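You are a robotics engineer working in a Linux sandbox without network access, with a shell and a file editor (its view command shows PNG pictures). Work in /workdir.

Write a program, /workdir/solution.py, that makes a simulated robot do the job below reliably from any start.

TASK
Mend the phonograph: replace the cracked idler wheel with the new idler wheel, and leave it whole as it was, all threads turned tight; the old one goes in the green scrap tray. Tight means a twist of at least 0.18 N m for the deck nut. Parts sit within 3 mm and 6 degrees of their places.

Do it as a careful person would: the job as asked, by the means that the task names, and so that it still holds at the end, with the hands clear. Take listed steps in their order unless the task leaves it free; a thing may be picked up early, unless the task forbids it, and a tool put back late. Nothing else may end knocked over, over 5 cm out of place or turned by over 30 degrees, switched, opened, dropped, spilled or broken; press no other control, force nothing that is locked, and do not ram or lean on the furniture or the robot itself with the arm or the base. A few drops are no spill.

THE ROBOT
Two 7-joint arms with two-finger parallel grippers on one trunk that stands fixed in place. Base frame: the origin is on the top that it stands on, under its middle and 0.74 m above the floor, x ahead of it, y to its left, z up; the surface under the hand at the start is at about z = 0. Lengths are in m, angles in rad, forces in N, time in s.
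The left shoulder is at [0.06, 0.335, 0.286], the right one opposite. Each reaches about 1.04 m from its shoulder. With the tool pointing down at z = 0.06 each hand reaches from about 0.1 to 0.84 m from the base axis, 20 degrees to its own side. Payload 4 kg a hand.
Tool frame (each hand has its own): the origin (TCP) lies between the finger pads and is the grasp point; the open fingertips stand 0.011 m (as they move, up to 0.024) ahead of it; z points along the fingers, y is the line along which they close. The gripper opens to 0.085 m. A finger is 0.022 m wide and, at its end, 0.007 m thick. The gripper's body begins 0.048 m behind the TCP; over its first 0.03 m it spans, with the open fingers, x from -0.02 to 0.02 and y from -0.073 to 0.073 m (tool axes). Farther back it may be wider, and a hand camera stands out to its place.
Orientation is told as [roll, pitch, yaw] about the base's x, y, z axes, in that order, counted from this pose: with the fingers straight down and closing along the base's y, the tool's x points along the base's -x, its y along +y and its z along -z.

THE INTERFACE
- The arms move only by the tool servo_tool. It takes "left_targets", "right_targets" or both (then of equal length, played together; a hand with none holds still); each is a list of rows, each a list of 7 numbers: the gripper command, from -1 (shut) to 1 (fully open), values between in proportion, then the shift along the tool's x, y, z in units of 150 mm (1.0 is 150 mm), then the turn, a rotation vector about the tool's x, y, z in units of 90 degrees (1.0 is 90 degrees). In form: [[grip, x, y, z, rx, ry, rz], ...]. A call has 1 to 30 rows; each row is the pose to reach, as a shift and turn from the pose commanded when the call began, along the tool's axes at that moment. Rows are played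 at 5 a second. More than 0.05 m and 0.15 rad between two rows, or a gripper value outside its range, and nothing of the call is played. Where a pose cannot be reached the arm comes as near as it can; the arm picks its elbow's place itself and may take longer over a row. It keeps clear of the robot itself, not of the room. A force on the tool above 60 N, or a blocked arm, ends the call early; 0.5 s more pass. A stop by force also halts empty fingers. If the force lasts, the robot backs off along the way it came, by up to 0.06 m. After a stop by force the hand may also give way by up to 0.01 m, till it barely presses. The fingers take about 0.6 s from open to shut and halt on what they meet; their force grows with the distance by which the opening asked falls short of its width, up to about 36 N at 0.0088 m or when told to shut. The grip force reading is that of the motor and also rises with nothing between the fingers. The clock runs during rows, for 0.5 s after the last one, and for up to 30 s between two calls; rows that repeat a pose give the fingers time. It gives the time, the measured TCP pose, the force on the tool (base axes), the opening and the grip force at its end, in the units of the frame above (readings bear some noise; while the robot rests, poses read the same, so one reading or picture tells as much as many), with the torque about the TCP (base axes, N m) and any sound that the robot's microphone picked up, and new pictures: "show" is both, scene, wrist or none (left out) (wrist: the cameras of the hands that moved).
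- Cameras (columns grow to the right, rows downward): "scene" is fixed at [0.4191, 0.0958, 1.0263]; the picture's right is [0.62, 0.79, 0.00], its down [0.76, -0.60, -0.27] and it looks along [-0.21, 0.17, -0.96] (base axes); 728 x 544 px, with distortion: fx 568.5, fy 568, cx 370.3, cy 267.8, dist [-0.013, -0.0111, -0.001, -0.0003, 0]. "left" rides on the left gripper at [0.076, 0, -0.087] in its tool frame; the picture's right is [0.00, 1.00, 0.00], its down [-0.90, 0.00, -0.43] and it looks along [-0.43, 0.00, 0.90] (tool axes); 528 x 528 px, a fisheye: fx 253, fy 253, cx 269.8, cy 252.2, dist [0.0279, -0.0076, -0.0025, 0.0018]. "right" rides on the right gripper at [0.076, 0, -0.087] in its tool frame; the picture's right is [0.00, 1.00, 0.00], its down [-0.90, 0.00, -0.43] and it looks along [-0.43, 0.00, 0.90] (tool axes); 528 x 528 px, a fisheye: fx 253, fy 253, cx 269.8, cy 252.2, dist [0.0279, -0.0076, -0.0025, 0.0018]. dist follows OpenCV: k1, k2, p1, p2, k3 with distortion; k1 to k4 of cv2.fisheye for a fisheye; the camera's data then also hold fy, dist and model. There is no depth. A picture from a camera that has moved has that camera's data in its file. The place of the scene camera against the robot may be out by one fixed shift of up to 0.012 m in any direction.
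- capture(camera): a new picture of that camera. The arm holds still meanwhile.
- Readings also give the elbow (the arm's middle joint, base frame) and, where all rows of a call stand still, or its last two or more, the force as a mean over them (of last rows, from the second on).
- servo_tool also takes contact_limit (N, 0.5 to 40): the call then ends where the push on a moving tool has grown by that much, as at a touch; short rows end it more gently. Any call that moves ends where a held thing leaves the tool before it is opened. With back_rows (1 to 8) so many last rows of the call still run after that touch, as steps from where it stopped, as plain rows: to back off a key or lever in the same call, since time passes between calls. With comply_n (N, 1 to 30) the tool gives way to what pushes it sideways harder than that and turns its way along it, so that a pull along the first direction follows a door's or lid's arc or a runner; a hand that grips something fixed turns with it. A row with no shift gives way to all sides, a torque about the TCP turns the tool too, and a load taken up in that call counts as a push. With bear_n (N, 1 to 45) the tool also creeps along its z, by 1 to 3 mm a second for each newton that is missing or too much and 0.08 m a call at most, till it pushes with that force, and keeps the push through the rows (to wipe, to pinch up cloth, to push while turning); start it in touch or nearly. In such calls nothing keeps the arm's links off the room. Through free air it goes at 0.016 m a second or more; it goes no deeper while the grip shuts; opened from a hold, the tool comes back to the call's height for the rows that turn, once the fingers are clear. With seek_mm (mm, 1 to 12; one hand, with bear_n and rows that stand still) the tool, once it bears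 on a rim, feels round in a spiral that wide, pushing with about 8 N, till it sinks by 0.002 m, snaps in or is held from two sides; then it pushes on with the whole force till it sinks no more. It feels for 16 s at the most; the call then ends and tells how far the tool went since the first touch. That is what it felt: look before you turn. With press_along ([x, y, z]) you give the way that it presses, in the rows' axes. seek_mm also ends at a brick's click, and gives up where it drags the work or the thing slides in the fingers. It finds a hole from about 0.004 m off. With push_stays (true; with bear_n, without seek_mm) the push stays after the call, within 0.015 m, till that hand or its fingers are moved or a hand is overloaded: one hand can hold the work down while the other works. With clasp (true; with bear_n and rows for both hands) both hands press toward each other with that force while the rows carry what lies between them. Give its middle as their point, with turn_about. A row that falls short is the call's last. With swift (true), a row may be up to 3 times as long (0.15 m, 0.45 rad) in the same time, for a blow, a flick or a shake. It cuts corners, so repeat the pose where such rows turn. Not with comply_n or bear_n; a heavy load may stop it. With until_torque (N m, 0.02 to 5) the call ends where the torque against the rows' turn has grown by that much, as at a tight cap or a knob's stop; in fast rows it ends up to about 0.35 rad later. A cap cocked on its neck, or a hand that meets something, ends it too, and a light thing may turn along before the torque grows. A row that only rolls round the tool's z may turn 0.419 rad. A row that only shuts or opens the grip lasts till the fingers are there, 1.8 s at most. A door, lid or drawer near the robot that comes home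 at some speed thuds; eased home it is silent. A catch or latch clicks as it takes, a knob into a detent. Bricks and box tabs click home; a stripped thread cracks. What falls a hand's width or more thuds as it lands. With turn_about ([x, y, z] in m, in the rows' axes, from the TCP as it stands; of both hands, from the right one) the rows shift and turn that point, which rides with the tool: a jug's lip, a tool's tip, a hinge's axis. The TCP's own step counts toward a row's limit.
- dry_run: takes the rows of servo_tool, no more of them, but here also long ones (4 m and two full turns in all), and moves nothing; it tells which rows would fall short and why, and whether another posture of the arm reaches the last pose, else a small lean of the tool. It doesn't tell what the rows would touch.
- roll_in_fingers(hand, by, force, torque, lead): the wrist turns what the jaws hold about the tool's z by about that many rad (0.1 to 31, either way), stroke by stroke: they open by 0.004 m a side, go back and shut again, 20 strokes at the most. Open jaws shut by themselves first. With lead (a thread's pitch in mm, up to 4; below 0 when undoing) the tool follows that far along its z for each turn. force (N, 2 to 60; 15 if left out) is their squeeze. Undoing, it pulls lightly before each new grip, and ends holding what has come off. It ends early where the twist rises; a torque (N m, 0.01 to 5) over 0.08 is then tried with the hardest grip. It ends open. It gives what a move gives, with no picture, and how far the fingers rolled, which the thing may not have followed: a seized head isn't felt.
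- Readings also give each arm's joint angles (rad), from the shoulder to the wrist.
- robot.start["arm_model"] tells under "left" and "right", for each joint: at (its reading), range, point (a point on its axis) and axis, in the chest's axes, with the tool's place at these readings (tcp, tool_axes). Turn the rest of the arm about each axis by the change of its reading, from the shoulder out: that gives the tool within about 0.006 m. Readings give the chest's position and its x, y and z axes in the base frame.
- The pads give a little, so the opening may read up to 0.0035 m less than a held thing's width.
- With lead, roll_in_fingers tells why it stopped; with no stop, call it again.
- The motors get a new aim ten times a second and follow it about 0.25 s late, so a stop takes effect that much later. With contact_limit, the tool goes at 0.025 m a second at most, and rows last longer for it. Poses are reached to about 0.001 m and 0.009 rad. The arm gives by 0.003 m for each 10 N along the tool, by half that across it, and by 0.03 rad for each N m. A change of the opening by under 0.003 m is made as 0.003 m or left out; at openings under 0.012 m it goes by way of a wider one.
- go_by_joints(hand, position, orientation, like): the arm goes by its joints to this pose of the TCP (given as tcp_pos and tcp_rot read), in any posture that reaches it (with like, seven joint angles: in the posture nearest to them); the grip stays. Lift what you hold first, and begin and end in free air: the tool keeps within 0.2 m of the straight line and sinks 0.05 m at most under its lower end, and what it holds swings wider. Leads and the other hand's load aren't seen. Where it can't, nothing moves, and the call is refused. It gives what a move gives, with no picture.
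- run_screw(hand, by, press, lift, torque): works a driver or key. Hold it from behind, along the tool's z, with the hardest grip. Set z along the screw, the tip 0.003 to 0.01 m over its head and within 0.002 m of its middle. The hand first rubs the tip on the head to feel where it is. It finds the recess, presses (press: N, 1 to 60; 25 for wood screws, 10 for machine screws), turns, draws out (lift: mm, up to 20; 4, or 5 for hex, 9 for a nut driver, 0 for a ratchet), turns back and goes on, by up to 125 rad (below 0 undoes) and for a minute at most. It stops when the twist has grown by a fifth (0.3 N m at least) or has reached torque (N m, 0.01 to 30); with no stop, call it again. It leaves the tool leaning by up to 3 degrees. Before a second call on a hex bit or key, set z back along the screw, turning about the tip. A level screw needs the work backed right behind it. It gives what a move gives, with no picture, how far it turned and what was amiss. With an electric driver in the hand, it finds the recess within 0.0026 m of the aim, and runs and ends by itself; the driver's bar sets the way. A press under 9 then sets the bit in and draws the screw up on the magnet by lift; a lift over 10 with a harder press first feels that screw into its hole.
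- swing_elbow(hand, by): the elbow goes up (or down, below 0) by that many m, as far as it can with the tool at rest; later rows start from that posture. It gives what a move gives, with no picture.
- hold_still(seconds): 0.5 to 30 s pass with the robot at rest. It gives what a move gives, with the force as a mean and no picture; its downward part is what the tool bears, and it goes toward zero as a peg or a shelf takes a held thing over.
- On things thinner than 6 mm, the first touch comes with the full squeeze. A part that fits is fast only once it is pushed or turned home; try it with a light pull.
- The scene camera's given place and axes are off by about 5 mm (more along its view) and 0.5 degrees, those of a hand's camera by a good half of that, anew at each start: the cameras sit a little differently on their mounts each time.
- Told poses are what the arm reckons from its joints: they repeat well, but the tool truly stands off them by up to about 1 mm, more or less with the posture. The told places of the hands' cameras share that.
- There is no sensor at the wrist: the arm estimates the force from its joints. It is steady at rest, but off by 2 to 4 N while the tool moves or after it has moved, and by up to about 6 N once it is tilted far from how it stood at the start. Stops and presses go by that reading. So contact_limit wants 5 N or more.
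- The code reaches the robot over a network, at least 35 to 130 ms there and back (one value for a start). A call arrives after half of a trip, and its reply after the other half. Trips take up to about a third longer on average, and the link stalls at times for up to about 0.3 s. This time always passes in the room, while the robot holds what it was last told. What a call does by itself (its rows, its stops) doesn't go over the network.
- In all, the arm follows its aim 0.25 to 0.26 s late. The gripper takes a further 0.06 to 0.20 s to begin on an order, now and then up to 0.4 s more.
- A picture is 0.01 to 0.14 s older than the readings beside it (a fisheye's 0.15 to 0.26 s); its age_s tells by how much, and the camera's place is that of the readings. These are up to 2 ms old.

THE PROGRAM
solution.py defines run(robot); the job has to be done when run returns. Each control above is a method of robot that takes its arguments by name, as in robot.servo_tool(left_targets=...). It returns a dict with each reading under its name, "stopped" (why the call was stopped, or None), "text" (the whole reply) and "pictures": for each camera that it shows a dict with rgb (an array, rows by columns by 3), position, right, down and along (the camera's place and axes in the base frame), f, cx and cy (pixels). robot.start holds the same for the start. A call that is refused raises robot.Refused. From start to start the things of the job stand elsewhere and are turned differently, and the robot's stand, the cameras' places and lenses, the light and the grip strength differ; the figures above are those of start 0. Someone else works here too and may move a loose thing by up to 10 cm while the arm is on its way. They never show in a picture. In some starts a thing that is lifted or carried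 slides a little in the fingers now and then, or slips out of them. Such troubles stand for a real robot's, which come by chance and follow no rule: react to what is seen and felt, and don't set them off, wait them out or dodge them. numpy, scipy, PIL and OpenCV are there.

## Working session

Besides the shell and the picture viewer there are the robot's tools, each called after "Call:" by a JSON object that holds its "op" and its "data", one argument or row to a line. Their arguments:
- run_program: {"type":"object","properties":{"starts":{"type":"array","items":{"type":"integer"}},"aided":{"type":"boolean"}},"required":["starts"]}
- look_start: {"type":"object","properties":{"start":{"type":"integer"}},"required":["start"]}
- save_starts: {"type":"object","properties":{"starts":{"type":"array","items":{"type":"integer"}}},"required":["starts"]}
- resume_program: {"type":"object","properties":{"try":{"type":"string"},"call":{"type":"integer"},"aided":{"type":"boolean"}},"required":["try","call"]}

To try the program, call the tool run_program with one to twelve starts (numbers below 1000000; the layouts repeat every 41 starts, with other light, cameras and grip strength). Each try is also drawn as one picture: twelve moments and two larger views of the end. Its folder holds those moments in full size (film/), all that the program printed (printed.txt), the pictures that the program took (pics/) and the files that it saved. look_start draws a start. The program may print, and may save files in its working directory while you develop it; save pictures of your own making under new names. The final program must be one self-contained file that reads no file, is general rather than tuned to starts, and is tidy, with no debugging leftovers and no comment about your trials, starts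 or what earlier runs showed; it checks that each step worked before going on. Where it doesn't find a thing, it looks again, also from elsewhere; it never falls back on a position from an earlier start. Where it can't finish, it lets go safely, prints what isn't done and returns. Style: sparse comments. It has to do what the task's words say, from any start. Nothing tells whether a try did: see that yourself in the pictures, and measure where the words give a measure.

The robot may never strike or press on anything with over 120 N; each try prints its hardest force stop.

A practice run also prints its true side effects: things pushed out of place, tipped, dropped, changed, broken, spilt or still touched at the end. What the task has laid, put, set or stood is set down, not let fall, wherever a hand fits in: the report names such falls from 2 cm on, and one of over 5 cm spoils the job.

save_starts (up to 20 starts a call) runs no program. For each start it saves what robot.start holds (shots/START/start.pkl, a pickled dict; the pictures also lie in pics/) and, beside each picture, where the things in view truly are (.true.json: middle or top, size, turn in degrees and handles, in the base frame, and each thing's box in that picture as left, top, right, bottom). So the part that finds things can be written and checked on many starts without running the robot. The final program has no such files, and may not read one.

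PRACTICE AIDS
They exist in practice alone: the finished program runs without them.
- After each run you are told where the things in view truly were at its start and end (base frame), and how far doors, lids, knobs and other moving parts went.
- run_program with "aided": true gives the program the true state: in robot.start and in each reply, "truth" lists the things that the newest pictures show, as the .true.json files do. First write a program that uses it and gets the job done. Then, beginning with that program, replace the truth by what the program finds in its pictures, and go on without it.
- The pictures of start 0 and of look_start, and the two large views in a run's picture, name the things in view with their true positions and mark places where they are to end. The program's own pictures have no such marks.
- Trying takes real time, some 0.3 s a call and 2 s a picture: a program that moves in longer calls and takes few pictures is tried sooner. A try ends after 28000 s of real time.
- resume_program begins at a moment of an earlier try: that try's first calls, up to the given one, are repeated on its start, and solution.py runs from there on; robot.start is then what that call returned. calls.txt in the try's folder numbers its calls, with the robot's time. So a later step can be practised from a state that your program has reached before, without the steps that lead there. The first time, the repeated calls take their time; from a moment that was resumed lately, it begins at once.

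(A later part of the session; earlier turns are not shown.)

```bash
cd /workdir; cat src/f_plan.py src/g_motion.py src/h_find.py
```

```text
# ---------------------------------------------------------------- choosing grips, places and ways

LEANS = np.radians([0, -4, 4, -8, 8, -13, 13, -18, 18, -24, 24, -30, 30, -36, 36, -42, 42])
STROKE_STEP = np.pi / 16
BRACE_SPOTS = np.vstack([lattice([-0.06, -0.03, 0.0, 0.025], [-0.064, 0.064], [CASE_FLOOR]),
                         lattice([-0.066], [-0.03, 0.0, 0.03], [CASE_FLOOR]), lattice([0.11, 0.13], [-0.074], [0.055])])
BRACE_RUN = 0.1


@dataclass
class Plan:
    hand: str
    lean: float
    turn: float             # the tool's yaw less the part's
    target: np.ndarray      # the part's pose when it has been moved
    goal: str
    brace: tuple = None     # the other hand's pose, if it has to hold the case down


def grip_cost(hand, part, foot, yaw, lean, solids, opening=None):
    """What it costs to hold the part at this foot and to lift it straight up from there."""
    pos, rot = grasp_pose(part, foot, yaw, lean)
    lift = np.maximum(CARRY_HEIGHT - foot[..., 2], 0.03)
    cost = np.zeros(pos.shape[:-1])
    for share in (0.0, 0.25, 0.55, 1.0):
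        posture, pads, body = clearance(hand, pos + np.multiply.outer(share * lift, UP), rot, opening or part.opening, solids)
        cost = np.maximum(cost, np.where((pads > 0) & (body > 0.003), posture + 1.5 * ramp(body, 0.016, 0.003), np.inf))
    for failed_hand, failed_pos, failed_rot in part.failed:
        alike = (np.linalg.norm((pos - failed_pos)[..., :2], axis=-1) < 0.02) & (np.sum(rot * failed_rot, (-1, -2)) > 2.85)
        cost += 4.0 * alike * (failed_hand == hand)
    return cost


def stroke_range(bench, hand, nut, lean):
    """The yaws between which the hand can turn this nut, and what that costs."""
    seat = bench.seat_of(nut)
    yaws = yaw_for(hand, seat, np.arange(10, -11, -1) * STROKE_STEP)
    costs = grip_cost(hand, nut, seat, yaws, lean + 0 * yaws, bench.solids(hand, [nut]), nut.width + 0.009)
    best = None, None, np.inf
    for steps in (16, 12, 8, 4):
        for first in range(len(yaws) - steps):
            span = costs[first:first + steps + 1]
            cost = (span.max() + span.mean()) / 2 + 16 / steps - 1
            if cost < best[2]:
                best = yaws[first], yaws[first + steps], cost
    return best


def site_costs(bench, hand, part, pose, at_seat, without=()):
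    """The cost of each lean and each turn of the grip for the part at this pose."""
    lean, grip_turn = np.meshgrid(LEANS, part.grip_turns, indexing="ij")
    cost = abs(lean) * (14 if at_seat else 7)
    if at_seat and part.fastening == "thread":
        return cost + [[stroke_range(bench, hand, part, angle)[2]] for angle in LEANS]
    if part.seated and part.fastening == "snap":
        cost += 8 * ramp(bearing(hand, pose)[1], 0.5, 0.68)  # an outstretched arm pulls weakly
    return cost + grip_cost(hand, part, pose, pose[3] + grip_turn, lean, bench.solids(hand, [part, *without]))


def find_berth(bench, part, hand, lean, grip_turn, twist, taker=None, margin=0.025):
    """A free place on the table where this grip can set the part down; taker is a hand and lean that must reach it too."""
    solids = bench.solids(hand, [part])
    taken = solids + [solid for other in bench.parts.values() if other is not part and other.berth is not None
                      for solid in part_solids(other, other.berth)]
    taken.append(block(bench.tray, (-0.05, 0.05), (-0.05, 0.05), (0, 0.022)))
    spots = floor_grid(bench.case, 36, 0.015).reshape(-1, 3)
    size = max(part.radius, min(part.half))
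    room = bench.look_up(bench.room, spots) - size
    gap = np.minimum(gaps(spots + 0.004 * UP, taken), gaps(spots + 0.07 * UP, taken)) - size
    cost = 3 * np.linalg.norm(spots - bench.case[:3], axis=1) + 1.5 * ramp(room, 0.08, 0.02) + ramp(gap, 0.07, 0.03)
    cost += 5 * bench.look_up(bench.doubt, spots) + 2 * ramp(spots[:, 0], 0.15, 0.0)
    for user in [hand] + ([taker[0]] if taker else []):
        radius = bearing(user, spots)[1]
        cost += np.where(radius < 0.8, 12 * np.maximum(abs(radius - 0.45) - 0.1, 0), np.inf)
    cost[(room < margin) | (gap < margin)] = np.inf
    order = np.argsort(cost)[:min(np.isfinite(cost).sum(), 240)]
    twists = np.arange(-8, 9) * 0.25
    for first in range(0, len(order), 16):
        chosen = order[first:first + 16]
        feet = np.repeat(spots[chosen, None], len(twists), 1)
        yaws = yaw_for(hand, feet, twists)
        total = cost[chosen, None] + 0.3 * abs(twists - twist) + grip_cost(hand, part, feet, yaws, lean + 0 * yaws, solids)
        outline = feet[..., None, :] + part.outline() @ np.swapaxes(turn(2, yaws - grip_turn), -1, -2)
        spare = np.min([gaps(outline + z * UP, taken).min(-1) for z in (0.004, 0.07, CARRY_HEIGHT)], 0)
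        total += ramp(spare, 0.06, 0.025)
        total[np.minimum(spare, bench.look_up(bench.room, outline).min(-1) + 0.005) < margin] = np.inf
        if taker and np.isfinite(total.min()):
            other_yaws = yaw_for(taker[0], feet, twists)
            total += grip_cost(taker[0], part, feet, other_yaws, taker[1] + 0 * yaws, bench.solids(taker[0], [part])).min(1)[:, None]
        i, j = np.unravel_index(np.argmin(total), total.shape)
        if np.isfinite(total[i, j]):
            return np.array([*feet[i, j], yaws[i, j] - grip_turn])
    return None


def goal_pose(bench, part, goal):
    return bench.seat_of(part) if goal == "seat" else bench.tray + [0, 0, TRAY_FLOOR, 0]


def plan_to_table(bench, part, start, taker=None):
    """The cheapest of these grips for which the table has a place."""
    pose = bench.pose_of(part)
    ways = [(hand, lean, costs) for hand, table in zip(HANDS, start) for lean, costs in zip(LEANS, table) if np.isfinite(costs.min())]
    ways.sort(key=lambda way: way[2].min())
    for margin, (hand, lean, costs) in product((0.025, 0.012), ways[:10]):
        grip_turn = part.grip_turns[np.argmin(costs)]
        twist = 0.0 if part.screwed_on else twist_for(hand, pose, pose[3] + grip_turn)
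        berth = find_berth(bench, part, hand, lean, grip_turn, twist, taker, margin)
        if berth is not None:
            return Plan(hand, lean, grip_turn, berth, "table")
    return None


def plan_to_goal(bench, part, goal, start, end):
    """The cheapest move to the seat or the tray; by way of the table if that is much easier."""
    turning = np.full((part.sides,) * 2, np.inf if part.is_plate else 2.0 * ("wheel" not in part.name))
    np.fill_diagonal(turning, 0)
    direct = start[..., None] + end[..., None, :] + turning
    plan = None
    if np.isfinite(end.min()) and direct.min() > start.min() + end.min() + 3.5:
        h, lean, _ = np.unravel_index(np.argmin(end), end.shape)
        plan = plan_to_table(bench, part, start, (HANDS[h], LEANS[lean]))
    if plan is None and np.isfinite(direct.min()):
        h, lean, i, j = np.unravel_index(np.argmin(direct), direct.shape)
        turns = part.grip_turns
        plan = Plan(HANDS[h], LEANS[lean], turns[i], goal_pose(bench, part, goal) + [0, 0, 0, turns[j] - turns[i]], goal)
    return plan


def passable(bench, part, plan, without):
    """Whether the hand has a way to the part, and on from there to its target."""
    pose, hand = bench.pose_of(part), plan.hand
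    first, last = pose[3] + plan.turn, plan.target[3] + plan.turn
    if part.fastening == "thread" and (part.seated or plan.goal == "seat"):
        yaw = stroke_range(bench, hand, part, plan.lean)[1]
        first, last = (yaw, last) if part.seated else (first, yaw)
    (pos, rot), (end, end_rot) = grasp_pose(part, pose, first, plan.lean), grasp_pose(part, plan.target, last, plan.lean)
    load = (carry(pose, part.outline()) - pos) @ rot
    solids, above = bench.solids(hand, [part, *without]), LOOK_HEIGHT * UP
    if part.lifts_case:
        plan.brace = find_brace(bench, OTHER[hand], arm_solids(hand, inverse(hand, pos, rot), part.opening))
        if plan.brace is None:
            return False
    return (route(hand, ready_pose(hand), (pos + above, rot), part.opening, solids) is not None
            and route(hand, (pos + above, rot), (end + above, end_rot), part.width, solids, load) is not None)


def choose(bench, part, goal, active, without=()):
    """Plans a move of the part to its seat, the tray or the table."""
    pose = bench.pose_of(part)
    start = np.array([site_costs(bench, hand, part, pose, part.seated, without) + 1.2 * (hand != active) for hand in HANDS])
    end = None
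    if goal != "table":
        end = np.array([site_costs(bench, hand, part, goal_pose(bench, part, goal), goal == "seat") for hand in HANDS])
    for _ in range(16):
        plan = plan_to_table(bench, part, start) if end is None else plan_to_goal(bench, part, goal, start, end)
        if plan is None:
            break
        if passable(bench, part, plan, without):
            return plan
        costs = start[HANDS.index(plan.hand)]
        costs += 0.3 + 0.7 * (LEANS == plan.lean)[:, None] + 1.0 * (abs(wrap(part.grip_turns - plan.turn)) < 0.6)
        costs[LEANS == plan.lean, part.grip_turns == plan.turn] = np.inf
    raise Trouble(f"no hand can bring the {part.name} to the {goal}")


def find_brace(bench, hand, other_arm):
    """A pose from which the shut fingers, going straight ahead, come to bear on the phonograph; clear of the other arm."""
    platter = bench.parts["platter"]
    spots = hoop(0.066, platter.seat[2] + platter.slab, 16) if platter.seated else BRACE_SPOTS
    index, twist, lean = lattice(range(len(spots)), np.arange(-7, 8) * 0.33, LEANS[5:]).T
    rot = tool_axes(yaw_for(hand, bench.case, twist), lean)
    pos = carry(bench.case, spots[index.astype(int)]) + np.multiply.outer(0.011 * abs(np.sin(lean)) + 0.009, UP)
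    pos -= fingertip(0.0) * rot[..., 2]
    solids, cost = bench.solids(hand), 1.5 * abs(lean)
    for back, (near, least) in product(np.linspace(0, BRACE_RUN, 4), ((solids, 0.004), (other_arm, 0.015))):
        posture, pads, body = clearance(hand, pos - back * rot[..., 2], rot, 0.0, near)
        cost += np.where(np.minimum(pads, body) > least, posture / 8 + ramp(body, 3 * least, least), np.inf)
        pos, rot, cost = (values[np.isfinite(cost)] for values in (pos, rot, cost))
        if len(cost) == 0:
            return None
    for i in np.argsort(cost)[:24:3]:
        pose = pos[i] - BRACE_RUN * rot[i, :, 2], rot[i]
        if route(hand, ready_pose(hand), pose, 0.0, solids + other_arm) is not None:
            return pose
    return None


def vantage(bench, hand, spot, height, twist, opening=FULL_OPENING):
    """A clear pose near this spot from which the hand's camera looks down on it, if there is one."""
    pos = floor_grid(spot, 14, 0.02).reshape(-1, 3) + height * UP
    rot = tool_axes(yaw_for(hand, pos, twist), 0.0)
    posture, pads, body = clearance(hand, pos, rot, opening, bench.solids(hand))
    aside = np.linalg.norm((pos + 0.02 * rot[..., 0] - spot[:3])[:, :2], axis=1)
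    cost = np.where(np.minimum(pads, body) > 0.03, posture + 12 * aside, np.inf)
    best = np.argmin(cost)
    return (pos[best], rot[best]) if np.isfinite(cost[best]) else None


def stance(rot):
    """The yaw and the lean of a tool whose fingers close along a level line."""
    yaw = np.arctan2(-rot[0, 1], rot[1, 1])
    m = FLIP @ turn(2, -yaw) @ rot
    return yaw, np.arctan2(m[0, 2], m[2, 2])


def route(hand, start, end, opening, solids, load=None):
    """Poses that lead up, across and down from one pose to another, round the arm's own foot and clear of the solids."""
    first, last = (np.array([*bearing(hand, pos), twist_for(hand, pos, stance(rot)[0]), stance(rot)[1]]) for pos, rot in (start, end))
    lowest = CARRY_HEIGHT + max(fingertip(opening), 0 if load is None else -np.min(load @ start[1][2]))
    share = np.linspace(0, 1, 101)
    arch = np.sin(np.pi * share)
    paces = share, ramp(share, 0.5, 1), ramp(share, 0, 0.5)
    best, best_merit = None, -np.inf
    for extra, pace, bulge, upright in product((0, 0.04, 0.1, 0.17), paces, (0, 0.5, 1), (0, 1) if load is None else (0,)):
        if best_merit > 0.012 - 0.05 * extra:
            break
        azimuth, radius, twist, lean = (first + np.c_[share, share, pace, pace] * (last - first)).T
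        radius = radius + bulge * arch**0.6 * (0.42 - radius)
        heights = np.linspace(*(max(pos[2], lowest + extra) for pos, _ in (start, end)), len(share))
        pos = np.c_[SHOULDER[hand][:2] + radius[:, None] * np.c_[np.cos(azimuth), np.sin(azimuth)], heights]
        rot = tool_axes(azimuth - np.pi - twist, lean * (1 - upright * arch))
        posture, pads, body = clearance(hand, pos[::2], rot[::2], opening, solids, load)
        room = np.minimum(pads, body)
        merit = np.min(room + np.maximum(0.016 - room[[0, -1]].min(), 0)) - 0.05 * extra
        if np.isfinite(posture[2:-2]).all() and room.min() > min(0.002, *(room[[0, -1]] - 0.001)) and merit > best_merit:
            best, best_merit = (pos, rot), merit
    if best is None:
        return None
    pos, rot = best
    turns = Rotation.from_matrix(np.swapaxes(rot[:-1], 1, 2) @ rot[1:]).magnitude()
    effort = np.r_[0, np.cumsum(np.maximum(np.linalg.norm(np.diff(pos, axis=0), axis=1) / 0.035, turns / 0.115))]
    picks = np.searchsorted(effort, np.linspace(0, effort[-1], int(effort[-1]) + 2)[1:] - 1e-9)
    corners = [start, (pos[0], rot[0]), *((pos[i], rot[i]) for i in picks), (pos[-1], rot[-1]), end]
    return [pose for here, there in zip(corners, corners[1:]) for pose in line(here, there)]


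def line(start, end, step=0.045, turn_step=0.14):
    spin = Rotation.from_matrix(start[1].T @ end[1]).as_rotvec()
    count = int(np.ceil(max(np.linalg.norm(end[0] - start[0]) / step, np.linalg.norm(spin) / turn_step) - 1e-6))
    return [(start[0] + share * (end[0] - start[0]), start[1] @ Rotation.from_rotvec(share * spin).as_matrix())
            for share in np.arange(1, count + 1) / max(count, 1)]


# ---------------------------------------------------------------- moving an arm


class Arm:
    """One arm: what it last read, and the pose and opening that it was last told."""

    def __init__(self, robot, hand):
        self.robot, self.hand = robot, hand
        self.side = np.sign(SHOULDER[hand][1])
        self.ready = ready_pose(hand)
        self.folded = False
        self.opening = FULL_OPENING
        self.mount = None
        self.sounds = []
        self.note(robot.start)
        self.aim = self.pose

    def note(self, reply):
        pos, angles, self.joints, self.force, self.width = (
            np.asarray(reply[f"{self.hand}_{key}"], float) for key in ("tcp_pos", "tcp_rot", "joint angles", "ft_force", "grip_width"))
        self.pose = pos, Rotation.from_euler("xyz", angles).as_matrix() @ FLIP
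        self.stopped = reply.get("stopped") or ""
        self.sounds += [row for row in reply.get("text", "").splitlines() if row.startswith("heard")]

    def heard(self, sound):
        return any(sound in row for row in self.sounds)

    def play(self, poses, **options):
        """Runs through the poses and tells whether it got to their end."""
        for first in range(0, len(poses), 30):
            (pos, rot), rows, spin = self.aim, [], np.zeros(3)
            for self.aim in poses[first:first + 30]:
                short = Rotation.from_matrix(rot.T @ self.aim[1]).as_rotvec()
                spin = short * (1 - 2 * np.pi / np.linalg.norm(short)) if short @ spin < -4 else short
                rows.append([2 * self.opening / FULL_OPENING - 1, *(self.aim[0] - pos) @ rot / 0.15, *spin / (np.pi / 2)])
            reply = self.robot.servo_tool(**{f"{self.hand}_targets": np.array(rows).tolist()}, **options)
            self.note(reply)
            if self.stopped or "out of reach" in reply["text"]:
                self.aim = self.pose
                return False
        return True

    def shift(self, by, step=0.045, rest=0, **options):
        end = self.aim[0] + by, self.aim[1]
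        return self.play(line(self.aim, end, step) + [end] * rest, **options)

    def grip(self, opening):
        self.opening = opening
        self.play([self.aim])

    def travel(self, pose, opening, solids, load=None):
        """Goes to the pose clear of the solids, and tells whether it got there."""
        for _ in range(3):
            self.aim = self.pose
            path = route(self.hand, self.aim, pose, opening, solids, load)
            if path is None:
                via = self.ready[0], tool_axes(stance(self.ready[1])[0], stance(pose[1])[1])
                legs = [route(self.hand, *leg, opening, solids, load) for leg in ((self.aim, via), (via, pose))]
                if None in legs:
                    return False
                path = legs[0] + legs[1]
            self.play(path + [pose] * 2)
            if np.linalg.norm(self.pose[0] - pose[0]) < 0.006:
                return True
            if "left the tool" in self.stopped:
                break
        return False

    def settle(self, pos, rot):
        """Comes to the pose and works off what the readings show to be missing."""
        self.play(line(self.aim, (pos, rot), 0.012, 0.05) + [(pos, rot)])
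        for _ in range(4):
            miss, spin = pos - self.pose[0], rot @ self.pose[1].T
            askew = Rotation.from_matrix(spin).magnitude() > 0.013
            if np.linalg.norm(miss * [1, 1, 0.4]) < 0.0004 and not askew:
                return
            end = self.aim[0] + 0.8 * miss, spin @ self.aim[1] if askew else self.aim[1]
            self.play(line(self.aim, end, 0.012, 0.05) + [end])
        if np.linalg.norm(pos - self.pose[0]) > 0.002:
            raise Mishap(f"the {self.hand} hand does not reach its place")

    def build_up(self, step, count):
        """Aims higher or lower step by step, giving way to what pushes the hand sideways; yields the upward force on it."""
        slack, push = self.force, np.zeros(3)
        for _ in range(count):
            self.shift(step * UP + 0.0002 * push * [1, 1, 0], 0.001, rest=1)
            push = self.force - slack
            yield push[2]

    def feel_round(self):
        """Bears down lightly and circles till what the hand holds sinks."""
        self.play([self.aim] * 2, bear_n=6, seek_mm=4, press_along=(-self.aim[1][2]).tolist())
        self.aim = self.pose

    def twirl(self, pivot, lean, angle, sink=0.0, step=0.4, **options):
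        """Lets the fingers come to their opening, then turns clockwise about the upright through the pivot (tool's frame)."""
        pos, rot = self.aim
        down = turn(1, lean)[2]
        pivot = pivot if lean else np.zeros(3)
        count = int(abs(angle) / (min(step, 0.135) if lean else step)) + 1
        poses = []
        for share in np.linspace(0, 1, count + 1):
            turned = rot @ Rotation.from_rotvec(share * angle * down).as_matrix()
            poses.append((pos + (rot - turned) @ pivot + share * sink * rot @ down, turned))
        return self.play(poses, **options)

    def jump(self, joints):
        pos, rot, _, _ = forward(self.hand, joints)
        angles = Rotation.from_matrix(rot @ FLIP).as_euler("xyz")
        try:
            reply = self.robot.go_by_joints(hand=self.hand, position=pos.tolist(), orientation=angles.tolist(), like=joints.tolist())
        except self.robot.Refused as refusal:
            raise Mishap(f"the {self.hand} arm has no room to swing") from refusal
        self.note(reply)
        self.aim = self.pose
        if np.linalg.norm(self.pose[0] - pos) > 0.03:
            raise Trouble(f"the {self.hand} arm is held up")

    def unfold(self):
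        self.jump(inverse(self.hand, *self.ready))
        self.folded = False

    def fold(self):
        """From the ready pose to one high above the table, out of the other arm's way."""
        self.jump(np.array([0, -0.1, 0, 0.75, 0, 1.6, np.copysign(1.2, self.joints[6])]))
        self.folded = True

    def raise_elbow(self):
        highest = forward(self.hand, inverse(self.hand, *self.pose))[2]
        elbow = forward(self.hand, self.joints)[2]
        if np.linalg.norm(highest - elbow) > 0.1:
            self.note(self.robot.swing_elbow(hand=self.hand, by=float(highest[2] - elbow[2] + 0.01)))

    def look(self, picture=None):
        """A picture whose camera is placed by the TCP's reading, so that what it shows is in the frame the hand moves in."""
        picture = picture or self.robot.capture(camera=self.hand)["pictures"][self.hand]
        view = View({**picture, "position": self.pose[0] + self.pose[1] @ CAMERA_PLACE}, self.mount)
        view.hide_hand(*self.pose, self.width)
        return view


# ---------------------------------------------------------------- finding the things

LEVELS = (0.0, 0.004, 0.016, 0.021, 0.055, 0.059, 0.078)


def best_sweep(views, pattern, centre, reach, step, yaws, least, allowed=None):
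    pose, score = max((sweep([view], pattern, centre, reach, step, yaws, allowed) for view in views), key=lambda hit: hit[1])
    return pose if score >= least else None


def find_leaflet(bench, views):
    def faces_case(places, yaw):
        return (bench.case[:2] - places[..., :2]) @ [np.sin(yaw), -np.cos(yaw)] > 0.15

    yaws = bench.case[3] + np.radians(np.arange(-60, 61, 3))
    pose, score = sweep(views, LEAFLET_PATTERN, bench.case, 0.65, 0.008, yaws, faces_case)
    return pose if score > 0.6 else None


def find_tray(views, centre, reach):
    return best_sweep(views, TRAY_PATTERN, centre, reach, 0.004, ALL_YAWS[:23], 0.72)


def fit_case(bench, view, pose):
    """The case's pose near this one, or None if the picture does not bear it out."""
    edges = bench.case_edges()
    for start in (pose, None):
        if start is None:
            start = snap(view, edges, pose, 0.018, 0.0015, np.radians(np.arange(-5, 6)))
        fitted, _, support = refine([view], edges, start, [0.003, 0.003, 0, 0.015], spans=(4, 2.5, 1.5))
        if support > 0.5:
            return fitted
    return None


def fit_part(part, view, pose, reach=0.004):
    """The part's pose near this one, and how well the picture bears it out."""
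    turns = np.radians(np.arange(-4, 5)) if part.is_plate else (0.0,)
    pose = snap(view, part.edges, pose, reach, 0.0007, turns)
    pose, _, support = refine([view], part.edges, pose, [0.002, 0.002, 0, 0.02 * part.is_plate])
    shown = len(facing(view, part.edges, pose)[0]) / len(part.edges)
    return pose, support * ramp(shown, 0.2, 0.45)


def fit_held(part, view, pose):
    """Likewise for a part in the fingers, where it may have slid down."""
    fits = [refine([view], part.edges, pose - [0, 0, drop, 0], [0.0003, 0.0003, 0.002, 0.02 * part.is_plate])
            for drop in (0.0, 0.003, 0.006)]
    pose, _, support = max(fits, key=lambda fit: fit[2])
    return pose, support


def free_places(bench, part, level):
    """A test for sweep: whether the part could lie there at this height, apart from the other parts."""
    solids = bench.solids(without=[part])

    def allowed(places, _):
        lies = gaps(places + (level + 0.002) * UP, solids) > -0.001
        if level > 0:
            lies &= gaps(places + (level - 0.002) * UP, solids) < 0.001
        return lies

    return allowed


def seek_part(bench, part, view, around, reach, levels=(0.0,)):
    """Where the picture shows the part lying within reach of a place, or None."""
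    step = 0.005 if part.radius > 0.05 or part.is_plate else 0.002
    yaws = around[3] + ALL_YAWS[23:68] if part.is_plate else (around[3],)
    fits = []
    for level in levels:
        pattern = [(tone, points + level * UP) for tone, points in (part.pattern[:-1] if level else part.pattern)]
        allowed = free_places(bench, part, level)
        guess = best_sweep([view], pattern, around, reach, step, yaws, 0.4, allowed)
        if guess is not None:
            pose, support = fit_part(part, view, guess + [0, 0, level, 0], min(4 * step, 0.015))
            fits.append((pose, support * allowed(pose[:3] * [1, 1, 0], 0)))
    pose, support = max(fits, key=lambda fit: fit[1], default=(None, 0))
    return pose if support > 0.5 else None
```

```bash
cd /workdir; cat src/i_job.py; cat dev/wrap.py
```

```text
# ---------------------------------------------------------------- the job

STRIP_ORDER = ("spindle cap", "adaptor ring", "platter", "rear nut", "front nut", "deck plate", "keeper cap")
TOUCH, HOLD_DOWN, HARDEST_PULL, HARDEST_PUSH = 8.0, 25.0, 40.0, 46.0
PROBES = np.vstack([np.zeros((2, 3)), hoop(0.002, 0.0, 4)])
DECK_TURNS = np.radians([0.8, -0.8, 1.6, -1.6, 2.4, -2.4])


class Job:
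    def __init__(self, robot):
        self.robot = robot
        self.bench = Bench()
        self.arms = {hand: Arm(robot, hand) for hand in HANDS}
        self.arm = None
        self.held = self.foot = self.load = self.origin = self.heading = None

    # -- getting about

    def use(self, hand):
        arm, other = self.arms[hand], self.arms[OTHER[hand]]
        if not other.folded:
            self.arm = other
            self.go(other.ready, FULL_OPENING)
            other.fold()
        if arm.folded:
            arm.unfold()
        self.arm = arm

    def go(self, pose, opening=None):
        """Travels clear of everything, with what the hand holds."""
        arm, part, load = self.arm, self.held, self.load
        self.heading = arm.hand, *pose
        if part is None:
            arm.raise_elbow()
            arm.opening, load = opening, None
        arrived = arm.travel(pose, part.width if part else opening, self.bench.solids(arm.hand, [part]), load)
        self.check_grip()
        if not arrived:
            raise Mishap(f"the {arm.hand} hand finds no way")

    def foot_now(self):
        return self.arm.pose[0] + self.arm.pose[1] @ self.foot

    def check_grip(self):
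        if self.held is not None and abs(self.arm.width - self.held.width) > 0.004:
            raise Mishap(f"the {self.held.name} is no longer in the hand")

    # -- looking

    def without_arms(self, views):
        for view, arm in product(views, self.arms.values()):
            view.hide_arm(arm.hand, arm.joints)
        return views

    def survey(self):
        """Raises both hands and finds the case, the leaflet, the tray and the new wheel from above."""
        bench, wheel, first = self.bench, self.bench.parts["new wheel"], self.robot.start["pictures"]
        wide = self.without_arms([View(first["scene"]), *(arm.look(first[hand]) for hand, arm in self.arms.items())])
        for arm in self.arms.values():
            azimuth, radius = bearing(arm.hand, arm.aim[0])
            inward = max(radius - 0.5, 0) * np.array([np.cos(azimuth), np.sin(azimuth), 0])
            arm.shift((0.42 - arm.aim[0][2]) * UP - inward)
        self.unfold_both()
        wide += self.without_arms([View(self.robot.capture(camera="scene")["pictures"]["scene"])])
        views = self.without_arms([arm.look() for arm in self.arms.values()])
        lookouts = product((0.38, 0.26), ([0.45, 0.0, 0], [0.25, 0.0, 0], [0.45, 0.45, 0], [0.15, 0.6, 0]), HANDS)
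        while True:
            if bench.case is None:
                bench.case = best_sweep(views, CASE_PATTERN, (0.35, 0), 0.6, 0.006, ALL_YAWS, 0.75)
            if bench.tray is None:
                bench.tray = find_tray(views, (0.3, 0), 0.7)
            if bench.case is not None:
                bench.leaflet = find_leaflet(bench, wide + views)
                wheel.pose = best_sweep(views, wheel.pattern, bench.case, 0.55, 0.002, (0.0,), 0.55, free_places(bench, wheel, 0.0))
            if all(pose is not None for pose in (bench.case, bench.tray, wheel.pose)):
                return wide + views
            height, spot, hand = next(lookouts, (None, None, None))
            if hand is None:
                raise Trouble("the phonograph, the tray or the new wheel is not to be seen")
            self.use(hand)
            views += self.views_of(np.multiply(spot, [1, self.arm.side, 1]), [(height, 0.0)])

    def unfold_both(self):
        waiting = sorted(self.arms.values(), key=lambda arm: arm.side * arm.pose[0][1])
        for _ in range(5):
            arm = waiting.pop(0)
            try:
                arm.unfold()
            except Mishap:
                waiting.append(arm)
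            if not waiting:
                return
        raise Trouble("the arms cannot be raised")

    def views_of(self, spot, stands):
        """Yields a picture of the spot for each height and twist of the hand that can be reached."""
        for height, twist in stands:
            pose = vantage(self.bench, self.arm.hand, spot, height, twist)
            if pose is not None:
                self.go(pose, FULL_OPENING)
                yield from self.without_arms([self.arm.look()])

    def calibrate(self, hand):
        """Finds how the hand's camera sits on its mount from pictures of the case taken all round."""
        bench = self.bench
        self.use(hand)
        way = np.sign(twist_for(hand, self.arm.aim[0], stance(self.arm.aim[1])[0]))
        views = []
        for aside, height, twist in ((0.07, 0.28, 1.7), (0, 0.16, 1.7), (-0.07, 0.2, 0.0), (0, 0.15, 0.0), (0, 0.16, -1.7)):
            views += self.views_of(carry(bench.case, [0.01 + aside, 0, 0]), [(height, way * twist)])
        edges = bench.case_edges()
        for view in views:
            start = snap(view, edges, bench.case, 0.021, 0.0015, np.radians(np.arange(-4, 5)))
            pose, mount, support = refine(views, edges, start, [0.01, 0.01, 0, 0.05], [0.003] * 3 + [0.006] * 3, (10, 7, 4, 2, 1.5))
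            if support > 0.6:
                bench.case, self.arm.mount = pose, mount
                for fitted in views:
                    fitted.mount = mount
                return views
        raise Trouble(f"the {hand} camera does not show the phonograph clearly")

    def prepare(self):
        bench = self.bench
        views = self.survey()
        for hand in sorted(HANDS, key=lambda hand: -abs(bearing(hand, bench.case)[1] - 0.45)):
            views += self.calibrate(hand)
        bench.chart(views)
        for name in ("deck plate", "platter"):
            part = bench.parts[name]
            above = [other for other in bench.parts.values() if other.seat[2] > part.seat[2]]
            part.berth = choose(bench, part, "table", self.arm.hand, above).target

    def sight_case(self, view):
        """Updates the case's pose from this picture, or from others if it is not where it was."""
        bench = self.bench
        pose = fit_case(bench, view, bench.case)
        if pose is not None:
            bench.case = pose
            return
        for view in self.views_of(bench.case, [(0.3, 0.0), (0.3, 1.5), (0.3, -1.5)]):
            for guess in (bench.case, best_sweep([view], CASE_PATTERN, bench.case, 0.2, 0.004, ALL_YAWS, 0.6)):
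                pose = None if guess is None else fit_case(bench, view, guess)
                if pose is not None:
                    bench.case = pose
                    raise Mishap("the phonograph had to be sought")
        raise Trouble("the phonograph is not to be seen")

    def sight_tray(self, view):
        bench = self.bench
        pose = find_tray([view], bench.tray, 0.13)
        if pose is not None:
            bench.tray = pose
            return
        for view in self.views_of(bench.tray, [(0.3, 0.0), (0.3, 1.5), (0.3, -1.5)]):
            pose = find_tray([view], bench.tray, 0.3)
            if pose is not None:
                bench.tray = pose
                raise Mishap("the tray had to be sought")
        raise Trouble("the tray is not to be seen")

    def sight_part(self, part):
        """Updates the part's pose from a picture; it must still be near enough for the plan."""
        bench, view = self.bench, self.arm.look()
        expected = bench.pose_of(part)
        if part.seated:
            self.sight_case(view)
            if part.screwed_on:
                pose, support = fit_part(part, view, bench.pose_of(part), 0.002)
                if support > 0.5:
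                    bench.case[:2] += (pose - bench.pose_of(part))[:2]
        else:
            pose, support = fit_part(part, view, expected)
            part.pose = pose if support > 0.6 else seek_part(bench, part, view, expected, 0.15, [expected[2]])
            if part.pose is None:
                self.search(part, expected)
                raise Mishap(f"the {part.name} had to be sought")
        change = bench.pose_of(part) - expected
        if np.linalg.norm(change[:3]) > 0.012 or abs(wrap(change[3])) > 0.15:
            raise Mishap(f"the {part.name} is not where it was")

    def search(self, part, around):
        """Looks for a lost part on its pin, and then ever wider round a place."""
        bench = self.bench
        part.seated, part.pose = False, None
        stands = [(0.18, 0.0), (0.18, 1.6), (0.18, -1.6)]
        for spot, reach in [(around, 0.16), *((carry(around, point), 0.2) for point in hoop(0.2, 0.0, 6))]:
            for view in self.views_of(spot, stands if spot is around else stands[:1]):
                if self.seen_on_pin(part, view):
                    return
                part.pose = seek_part(bench, part, view, np.r_[spot[:3], around[3]], reach, LEVELS)
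                if part.pose is not None:
                    return
        raise Trouble(f"the {part.name} is not to be seen")

    def seen_on_pin(self, part, view):
        seat = self.bench.seat_of(part)
        raised = THREAD if part.fastening == "thread" else 0.0
        pose, support = fit_part(part, view, seat + [0, 0, raised, 0], 0.003)
        if support > 0.6 and np.linalg.norm((pose - seat)[:2]) < 0.003:
            part.seated, part.undone = True, raised
        return part.seated

    # -- handling

    def seize(self, part, yaw, lean):
        """Sinks the open fingers round the part."""
        arm, pose = self.arm, self.bench.pose_of(part)
        pos, rot = grasp_pose(part, pose, yaw, lean)
        above = part.height - part.hold + 0.004
        arm.settle(pos + above * UP, rot)
        arm.shift(-above * UP, 0.004, contact_limit=TOUCH)
        if arm.pose[0][2] > pos[2] + 0.002:
            raise Mishap(f"the fingers meet something at the {part.name}")
        self.foot = (pose[:3] - arm.pose[0]) @ arm.pose[1] * [1, 0, 1]

    def take(self, part, plan):
        arm, bench = self.arm, self.bench
        strokes = stroke_range(bench, arm.hand, part, plan.lean)[:2] if part.screwed_on else None

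        def yaw():
            return strokes[0] if strokes else bench.pose_of(part)[3] + plan.turn

        pos, rot = grasp_pose(part, bench.pose_of(part), yaw(), plan.lean)
        self.go((pos + LOOK_HEIGHT * UP, rot), part.opening)
        self.sight_part(part)
        self.seize(part, yaw(), plan.lean)
        self.origin = None if part.seated else part.pose
        if strokes:
            self.unscrew(part, plan.lean, strokes[1] - strokes[0])
        elif plan.brace:
            with self.case_held_down(plan.brace):
                self.lift(part)
        else:
            self.lift(part)
        part.pose = np.array([*self.foot_now(), stance(arm.pose[1])[0] - plan.turn])
        part.seated, part.berth, part.lifts_case, self.held = False, None, False, part
        self.load = (carry(part.pose, part.outline()) - arm.pose[0]) @ arm.pose[1]
        self.check_grip()

    @contextmanager
    def case_held_down(self, brace):
        """Has the other hand bear on the phonograph meanwhile."""
        arm, helper = self.arm, self.arms[OTHER[self.arm.hand]]
        solids = self.bench.solids(helper.hand) + arm_solids(arm.hand, arm.joints, arm.width)
        hover = brace[0] + BRACE_RUN * brace[1][:, 2], brace[1]
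        helper.unfold()
        helper.opening, way_back = 0.0, []
        try:
            if not helper.travel(brace, 0.0, solids):
                raise Mishap("the other hand does not get to the phonograph")
            way_back = [hover, brace]
            if not helper.play(line(helper.aim, hover, 0.005), contact_limit=12):
                raise Mishap("the other hand meets something")
            helper.shift(-0.016 * UP, 0.002, contact_limit=TOUCH)
            if not any(push > HOLD_DOWN for push in helper.build_up(-0.003, 12)):
                raise Mishap("the other hand does not bear on the phonograph")
            yield
        finally:
            for pose in way_back:
                helper.play(line(helper.aim, pose, 0.008))
            if not helper.travel(helper.ready, 0.0, solids):
                raise Trouble("the other hand finds no way back")
            helper.fold()

    def lift(self, part):
        arm = self.arm
        arm.grip(0.0)
        if abs(arm.width - part.width) > 0.004:
            raise Mishap(f"the fingers missed the {part.name}")
        start = arm.aim
        if part.seated and part.fastening == "snap":
            free = self.pull_off(part)
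        else:
            free = arm.shift((part.entry * part.seated + 0.006) * UP, 0.005, contact_limit=14) or arm.width < part.width - 0.004
        if not free:
            if arm.width > part.width - 0.004:
                arm.play(line(arm.aim, start, 0.003), contact_limit=30)
            raise Mishap(f"the {part.name} does not come off")

    def pull_off(self, part):
        """Pulls ever harder and tells whether the part came free; notes it if the case rises with it."""
        arm = self.arm
        arm.sounds.clear()
        level = arm.pose[0][2]
        for push in arm.build_up(0.002, 11):
            risen = arm.pose[0][2] > level + 0.0015
            if risen or push < -HARDEST_PULL:
                break
        free = arm.heard("pop") or risen and push > -7 and arm.width > part.width - 0.004
        part.lifts_case |= risen and not free
        return free

    def unscrew(self, nut, lean, stroke):
        arm = self.arm
        lead = PITCH * stroke / (2 * np.pi)
        for _ in range(int((THREAD + 3 * PITCH) / lead)):
            arm.opening = 0.0
            turned = arm.twirl(self.foot, lean, -stroke, -lead)
            if not turned or abs(arm.width - nut.width) > 0.003:
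                raise Mishap(f"the {nut.name} does not turn")
            nut.undone += lead
            if nut.undone > THREAD + 0.4 * PITCH:
                start = arm.aim
                if arm.shift(0.004 * UP, 0.001, contact_limit=7) and arm.shift(0.008 * UP, 0.003, contact_limit=TOUCH):
                    nut.undone = 0.0
                    return
                if abs(arm.width - nut.width) > 0.004:
                    return
                arm.settle(*start)
                nut.undone -= PITCH
            arm.opening = nut.width + 0.009
            arm.twirl(self.foot, lean, stroke)
        raise Mishap(f"the {nut.name} does not come off")

    def over(self, pose, height, plan):
        """The tool's pose at which the held part stands this high above that pose."""
        rot = tool_axes(pose[3] + plan.turn, plan.lean)
        return pose[:3] + height * UP - rot @ self.foot, rot

    def let_go(self):
        arm, part = self.arm, self.held
        self.held = None
        arm.grip(part.opening)
        arm.shift((part.height + 0.008) * UP, 0.012)
< truncated lines 325-356 >
        expected = np.array([*self.foot_now(), stance(arm.pose[1])[0] - plan.turn])
        pose, support = fit_held(part, view, expected)
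        view.hide(carry(expected, np.vstack([part.outline() - 0.005 * UP, part.outline() + part.height * UP])))
        if support < 0.5:
            return
        change = pose - expected
        if np.linalg.norm(change[:2]) > 0.003:
            raise Mishap(f"the {part.name} has shifted in the fingers")
        if change[2] < -0.0027:
            self.foot = self.foot + change[2] * arm.pose[1][2]
            self.load = self.load + change[2] * arm.pose[1][2]
        if part.is_plate:
            plan.turn -= change[3]

    def fit(self, part, plan):
        arm, bench = self.arm, self.bench
        strokes = stroke_range(bench, arm.hand, part, plan.lean)[:2] if part.fastening == "thread" else None
        spin = 0.0 if part.is_plate else (strokes[1] - plan.turn if strokes else plan.target[3]) - bench.case[3]
        for probe in PROBES:
            self.go(self.over(bench.seat_of(part) + [0, 0, 0, spin], max(LOOK_HEIGHT, part.entry + 0.016), plan))
            view = arm.look()
            self.sight_grip(part, view, plan)
            if part.radius < 0.05 and not part.is_plate:
                self.sight_case(view)
            arm.sounds.clear()
            if self.thread_on(part, bench.seat_of(part) + [*probe, spin], plan):
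                break
        else:
            raise Mishap(f"the {part.name} does not go onto its pin")
        part.seated = True
        if strokes:
            part.undone, self.held = THREAD, None
            self.screw_down(part, plan.lean, *strokes)
            self.held = part
        foot = self.foot_now()
        self.let_go()
        if part.fastening == "snap" and not arm.heard("snap"):
            self.press_home(part, foot, plan.lean)

    def thread_on(self, part, seat, plan):
        """Lowers the part over its pin, feeling round for the way in if it lands on top, and tells whether it went down."""
        arm = self.arm
        rest = {"none": 0.0, "snap": 0.001, "thread": THREAD}[part.fastening]
        down = rest + min(0.004, (part.entry - rest) / 2)

        def height():
            self.check_grip()
            return self.foot_now()[2] - seat[2]

        def lower():
            arm.shift((rest - 0.006 - height()) * UP, 0.002, contact_limit=TOUCH)

        arm.settle(*self.over(seat, part.entry + 0.005, plan))
        lower()
        if height() > max(down, part.entry - 0.003):
            arm.feel_round()
            if rest + 0.002 < height() < part.entry - 0.002:
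                lower()
        for angle in DECK_TURNS if part.is_plate else ():
            if down < height() < STUD_HEIGHT + 0.005:
                arm.shift((STUD_HEIGHT + 0.003 - height()) * UP, 0.004)
                arm.twirl(self.foot, plan.lean, wrap(stance(arm.aim[1])[0] - plan.turn - seat[3] - angle))
                lower()
        if height() < down:
            return True
        arm.shift((part.entry + 0.008 - height()) * UP, 0.004)
        return False

    def press_home(self, part, foot, lean):
        """Pushes on the part's top with the shut fingertips till it snaps."""
        arm = self.arm
        rot = arm.aim[1]
        arm.grip(0.0)
        tip = [-0.011 * np.sign(lean), 0, fingertip(0.0)]
        arm.settle(foot + (part.height + 0.004) * UP - rot @ tip, rot)
        arm.shift(-0.012 * UP, 0.002, contact_limit=TOUCH)
        touch = arm.pose
        for _ in range(12):
            if arm.heard("snap") or arm.force[2] > HARDEST_PUSH or arm.pose[0][2] < touch[0][2] - 0.004:
                break
            arm.shift(-0.003 * UP, 0.001, rest=1)
        arm.play(line(arm.aim, (touch[0] + 0.012 * UP, rot), 0.006))
        if not arm.heard("snap"):
            raise Mishap(f"the {part.name} does not snap home")

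    def screw_down(self, nut, lean, low, high):
        """Runs the nut down in quick strokes, and tries to tighten it whenever the twist rises."""
        arm = self.arm
        turns, thread_turns = 0.0, THREAD / PITCH
        while turns < thread_turns + 2.5:
            angle, push = high - low, 0.0008 * (turns < 1.4)
            arm.opening = 0.0
            free = arm.twirl(self.foot, lean, angle, min(PITCH * angle / (2 * np.pi), nut.undone) + push,
                             until_torque=0.25 if turns > thread_turns - 1.4 else 0.45)
            if abs(arm.width - nut.width) > 0.003 or not (free or "torque" in arm.stopped):
                raise Mishap(f"the {nut.name} does not turn")
            if not free:
                angle = angle / 2 + wrap(high - stance(arm.pose[1])[0] - angle / 2)
            turns += angle / (2 * np.pi)
            nut.undone = max(THREAD - PITCH * turns, 0.0)
            arm.opening = nut.width + 0.009
            arm.twirl(self.foot, lean, -angle, -push)
            if not free or turns > thread_turns + 0.4:
                arm.settle(*grasp_pose(nut, self.bench.pose_of(nut), high, lean))
                tight, angle = self.tighten(lean, min(high - low, 0.9))
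                if tight and nut.undone > 1.2 * PITCH:
                    raise Mishap(f"the {nut.name} jams on its thread")
                if tight:
                    nut.undone = 0.0
                    return
                turns += angle / (2 * np.pi)
                arm.opening = nut.width + 0.009
                arm.twirl(self.foot, lean, -angle)
        nut.undone = THREAD
        raise Mishap(f"the {nut.name} does not take its thread")

    def tighten(self, lean, most):
        """Turns in small steps till the shut fingers ride up the nut's corners, which takes about 0.4 N m."""
        arm = self.arm
        arm.grip(0.0)
        narrowest, angle = arm.width, 0.0
        while angle < most and arm.width < narrowest + 0.00065:
            arm.twirl(self.foot, lean, 0.07)
            narrowest, angle = min(narrowest, arm.width), angle + 0.07
        return arm.width >= narrowest + 0.00065, angle

    def bring(self, name, goal):
        """Brings a part to its seat, the tray or the table, trying anew after a mishap."""
        bench, part = self.bench, self.bench.parts[name]
        for _ in range(10):
            plan = choose(bench, part, goal, self.arm.hand)
            try:
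                self.use(plan.hand)
                self.preview(part, plan)
                self.take(part, plan)
                if plan.goal == "seat":
                    self.fit(part, plan)
                else:
                    self.set_down(part, plan)
                if plan.goal == goal:
                    return
            except Mishap as mishap:
                print(f"Trying again: {mishap}.")
                part.failed.append(self.heading)
                self.recover(plan)
        raise Trouble(f"the {name} could not be brought to the {goal}")

    def preview(self, part, plan):
        """Looks at the case beforehand if the part will hide it."""
        if plan.goal == "seat" and (part.is_plate or part.radius > 0.05):
            pos, rot = grasp_pose(part, plan.target, plan.target[3] + plan.turn, plan.lean)
            self.go((pos + 0.07 * UP, rot), FULL_OPENING)
            self.sight_case(self.arm.look())

    def recover(self, plan):
        """Ends with the hand empty and raised, and with each part's place known."""
        arm, bench, part = self.arm, self.bench, self.held
        for margin in (0.025, None, 0.012, 0.012):
            if part is None or abs(arm.width - part.width) > 0.004:
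                break
            part.pose = np.array([*self.foot_now(), stance(arm.pose[1])[0] - plan.turn])
            twist = twist_for(arm.hand, arm.pose[0], stance(arm.pose[1])[0])
            berth = find_berth(bench, part, arm.hand, plan.lean, plan.turn, twist, margin=margin) if margin else self.origin
            if berth is not None:
                with suppress(Mishap):
                    self.set_down(part, Plan(arm.hand, plan.lean, plan.turn, berth, "table"))
                    return
        if part is not None and abs(arm.width - part.width) < 0.004:
            raise Trouble(f"there is no place for the {part.name}")
        lost = None if part is None else np.array([*self.foot_now()[:2], 0, stance(arm.pose[1])[0] - plan.turn])
        self.held = None
        arm.grip(min(arm.width + 0.012, FULL_OPENING))
        arm.shift(0.025 * UP, 0.012)
        if lost is not None:
            self.search(part, lost)

    def withdraw(self):
        """Takes the hand away; if it still holds a part, it lowers that onto whatever lies below first."""
        arm = self.arm
        if self.held is not None:
            arm.shift(-(self.foot_now()[2] + 0.005) * UP, 0.004, contact_limit=TOUCH)
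            self.let_go()
        if arm is not None:
            self.go(arm.ready, min(arm.width, FULL_OPENING))


def run(robot):
    job = Job(robot)
    steps = [(name, "table") for name in STRIP_ORDER] + [("old wheel", "tray"), ("new wheel", "seat")]
    steps += [(name, "seat") for name in reversed(STRIP_ORDER)]
    try:
        job.prepare()
        while steps:
            job.bring(*steps[0])
            steps.pop(0)
    except (Trouble, robot.Refused) as trouble:
        print(f"Stopped: {trouble}. Not done:", ", ".join(f"{name} to the {goal}" for name, goal in steps))
    try:
        job.withdraw()
    except (Trouble, robot.Refused) as trouble:
        print(f"The hand could not be taken away: {trouble}.")


# ================= DEV ONLY =================
import pickle as _pk, sys as _sys, traceback as _tb, time as _tm
np.set_printoptions(precision=2, suppress=True, linewidth=200)
_LOG = open('log.txt', 'w'); _S = dict(t=0, n=0, truth=[], job=None, ev=[])
def _log(*a): _LOG.write(' '.join(str(x) for x in a) + '\n'); _LOG.flush()
def _ctx():
    f, names = _sys._getframe(2), []
    while f:
        if isinstance(f.f_locals.get('self'), (Job, Arm)) and f.f_code.co_name not in ('play', 'bring', 'inner'): names.append(f.f_code.co_name)
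        f = f.f_back
    return '/'.join(names[::-1])
_NAMES = {'spindle cap': 'spindle cap', 'adaptor ring': 'singles adaptor ring', 'platter': 'turntable platter', 'rear nut': 'deck nut', 'front nut': 'deck nut', 'deck plate': 'deck plate', 'keeper cap': 'keeper', 'old wheel': 'cracked idler', 'new wheel': 'new idler'}
def _true(part, near):
    c = [t for t in _S['truth'] or [] if _NAMES[part.name] in t['name'] and 'centre' in t and 'goal' not in t['name']]
    if not c: return None
    t = min(c, key=lambda t: np.linalg.norm(np.array(t['centre'][:2]) - near[:2]))
    return np.array([*t['centre'][:2], t['foot_top_z'][0], np.radians(t['yaw'])]), t['tilt']
def _cmp(part, pose):
    t = None if pose is None else _true(part, pose)
    return '' if t is None else f"est-true {((pose - t[0])[:3] * 1e3).round(1)} yaw {np.degrees(wrap(pose[3] - t[0][3])):.1f} tilt {t[1]}"
class _Proxy:
    def __init__(s, r): s._r = r; s.start = r.start; s.Refused = r.Refused
    def __getattr__(s, name):
        def inner(**kw):
            ctx = _ctx()
            try: r = getattr(s._r, name)(**kw)
            except s.Refused as e:
                _log('REFUSED', name, ctx, e); raise
            _S['n'] += 1; _S['t'] = r.get('time_s', _S['t'])
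            if name == 'capture':
                if kw['camera'] == 'scene': _log(_S['n'], _S['t'], 'scene'); _pk.dump(None, open(f"v{_S['n']:03d}.pkl", 'wb')); return r
                _S['truth'] = r.get('truth'); job = _S['job']; arm = job.arms.get(kw['camera']); pic = r['pictures'][kw['camera']]
                st = dict(case=job.bench.case, tray=job.bench.tray, leaflet=job.bench.leaflet, parts={n: (p.seated, p.pose, p.undone) for n, p in job.bench.parts.items()}, held=job.held and job.held.name, foot=job.foot)
                _pk.dump({**pic, 'rgb': None, 'truth': r.get('truth'), 'pose': arm.pose, 'width': arm.width, 'mount': arm.mount, 'state': st, 'ctx': ctx, 'hand': arm.hand, 'n': _S['n']}, open(f"v{_S['n']:03d}.pkl", 'wb'))
                _log(_S['n'], _S['t'], ctx); return r
            h = kw.get('hand') or ('left' if 'left_targets' in kw else 'right')
            ex = [l for l in r['text'].split('\n') if not l.startswith(('time_s', 'left', 'right', 'chest', 'stops so far', 'truth'))]
            _log(_S['n'], _S['t'], ctx, h[0], len(kw.get(h + '_targets', [])), r[h + '_tcp_pos'], r[h + '_tcp_rot'], 'F', r[h + '_ft_force'], 'Tz', r[h + '_wrist_torque'][2], 'w', r[h + '_grip_width'], 'gf', r[h + '_grasp_force'], 'q3,7', r[h + '_joint angles'][2], r[h + '_joint angles'][6], ' | '.join(ex)[:230])
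            return r
        return inner
def _hook(owner, name, after):
    old = getattr(owner, name) if isinstance(owner, type) else owner[name]
    def inner(*a, **k):
        r = old(*a, **k); after(r, *a, **k); return r
    if isinstance(owner, type): setattr(owner, name, inner)
    else: owner[name] = inner
_G = globals()
_hook(Job, '__init__', lambda r, job, robot: _S.update(job=job))
_hook(_G, 'choose', lambda r, b, p, g, *a: _log('## PLAN', p.name, g, '->', r.goal, r.hand, 'lean', round(np.degrees(r.lean)), 'turn', round(np.degrees(r.turn)), r.target))
_hook(_G, 'fit_part', lambda r, p, v, pose, *a: _log('   fit', p.name, 'moved', ((r[0] - pose)[:3] * 1e3).round(1), round(np.degrees((r[0] - pose)[3]), 2), 'sup', round(float(r[1]), 2), _cmp(p, r[0])))
_hook(_G, 'fit_held', lambda r, p, v, pose: _log('   fit', p.name, 'moved', ((r[0] - pose)[:3] * 1e3).round(1), round(np.degrees((r[0] - pose)[3]), 2), 'sup', round(float(r[1]), 2), _cmp(p, r[0])))
_hook(_G, 'refine', lambda r, v, e, pose, *a, **k: len(e) > 200 and not (len(a) and a[0][2]) and _log('   refine', len(v), 'moved', ((r[0] - pose)[:3] * 1e3).round(1), round(np.degrees((r[0] - pose)[3]), 2), 'sup', round(r[2], 2), ('mount', (r[1] * 1e3).round(1)) if len(v) > 1 else ''))
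_hook(_G, 'sweep', lambda r, v, p, c, reach, step, *a: _log('   sweep', p[0][0], len(v), reach, step, r[0], round(float(r[1]), 2)))
def _grip_log(r, job, part, view, plan):
    ex = np.array([*job.foot_now(), 0]); _log('   held', _cmp(part, ex), 'toolx', job.arm.pose[1][:2, 0])
_hook(Job, 'sight_grip', _grip_log)
def _seat_log(r, job, part, seat, plan):
    t = _true(job.bench.parts['deck plate' if part.seat[2] > 0.056 else 'new wheel'], seat)
    _log('   on pin', part.name, 'foot-seat', ((job.foot_now() - seat[:3]) * 1e3).round(1), 'case-true', '' if t is None or part.seat[2] < 0.056 else ((job.bench.case - t[0])[:2] * 1e3).round(1))
_hook(Job, 'thread_on', _seat_log)
_hook(Bench, 'chart', lambda r, b, v: _pk.dump((b.map_centre, b.room, b.doubt, b.bins, b.leaflet), open('map.pkl', 'wb')))
_hook(Job, 'bring', lambda r, job, n, g: _log('## DONE', n, g, _S['t']))
_print = print
def print(*a): _log('!!', *a); _print(f"[{_S['n']}]", *a)
_run = run
def run(robot):
    try: _run(_Proxy(robot))
    except Exception: _log(_tb.format_exc()); _print(_tb.format_exc()[-900:])
    _print('end', _S['t'], 's', _S['n'], 'calls, cpu', round(_tm.process_time()))
```

```bash
cd /workdir; sed -n 318,362p src/i_job.py; cat dev/ed.py; ls runs | tail -30
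```

```text
        return pose[:3] + height * UP - rot @ self.foot, rot

    def let_go(self):
        arm, part = self.arm, self.held
        self.held = None
        arm.grip(part.opening)
        arm.shift((part.height + 0.008) * UP, 0.012)

    def set_down(self, part, plan):
        arm = self.arm
        if plan.goal == "tray":
            self.go(self.over(plan.target, 0.09, plan))
            view = arm.look()
            view.hide(arm.pose[0] + self.load @ arm.pose[1].T)
            self.sight_tray(view)
            plan.target[:2] = self.bench.tray[:2]
        self.go(self.over(plan.target, 0.014, plan))
        arm.shift(-0.026 * UP, 0.0022, contact_limit=6)
        self.check_grip()
        foot = self.foot_now()
        if abs(foot[2] - plan.target[2]) > 0.009:
            if plan.goal == "table":
                self.bench.bins.append(post(ORIGIN, foot[:2], 0.02, 0.003))
            raise Mishap(f"the {part.name} does not stand on the {plan.goal}")
        part.pose = np.array([*foot[:2], *plan.target[2:]])
        self.let_go()
        if plan.goal == "tray":
            self.check_tray(part)

    def check_tray(self, part):
        self.arm.shift(0.03 * UP)
        self.sight_tray(self.arm.look())
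        self.sight_part(part)
        if np.linalg.norm((part.pose - self.bench.tray)[:2]) > 0.03:
            raise Mishap(f"the {part.name} lies beside the tray")

    def sight_grip(self, part, view, plan):
        """Finds how the part sits in the fingers, and blanks it out of the picture."""
        arm = self.arm
        expected = np.array([*self.foot_now(), stance(arm.pose[1])[0] - plan.turn])
        pose, support = fit_held(part, view, expected)
        view.hide(carry(expected, np.vstack([part.outline() - 0.005 * UP, part.outline() + part.height * UP])))
        if support < 0.5:
            return
        change = pose - expected
def rep(f,a,b,n=1):
    p='/workdir/src/'+f+'.py' if '/' not in f else f; s=open(p).read()
    assert s.count(a)==n,(f,s.count(a),a)
    open(p,'w').write(s.replace(a,b))
020_start27
020_start29
020_start34
020_start38
020_start5
020_start7
021_start1
021_start10
021_start11
021_start16
021_start19
021_start21
021_start27
021_start29
021_start34
021_start40
021_start5
021_start7
022_start13
022_start14
022_start15
022_start18
022_start19
022_start2
022_start20
022_start22
022_start24
022_start25
022_start28
022_start8
```

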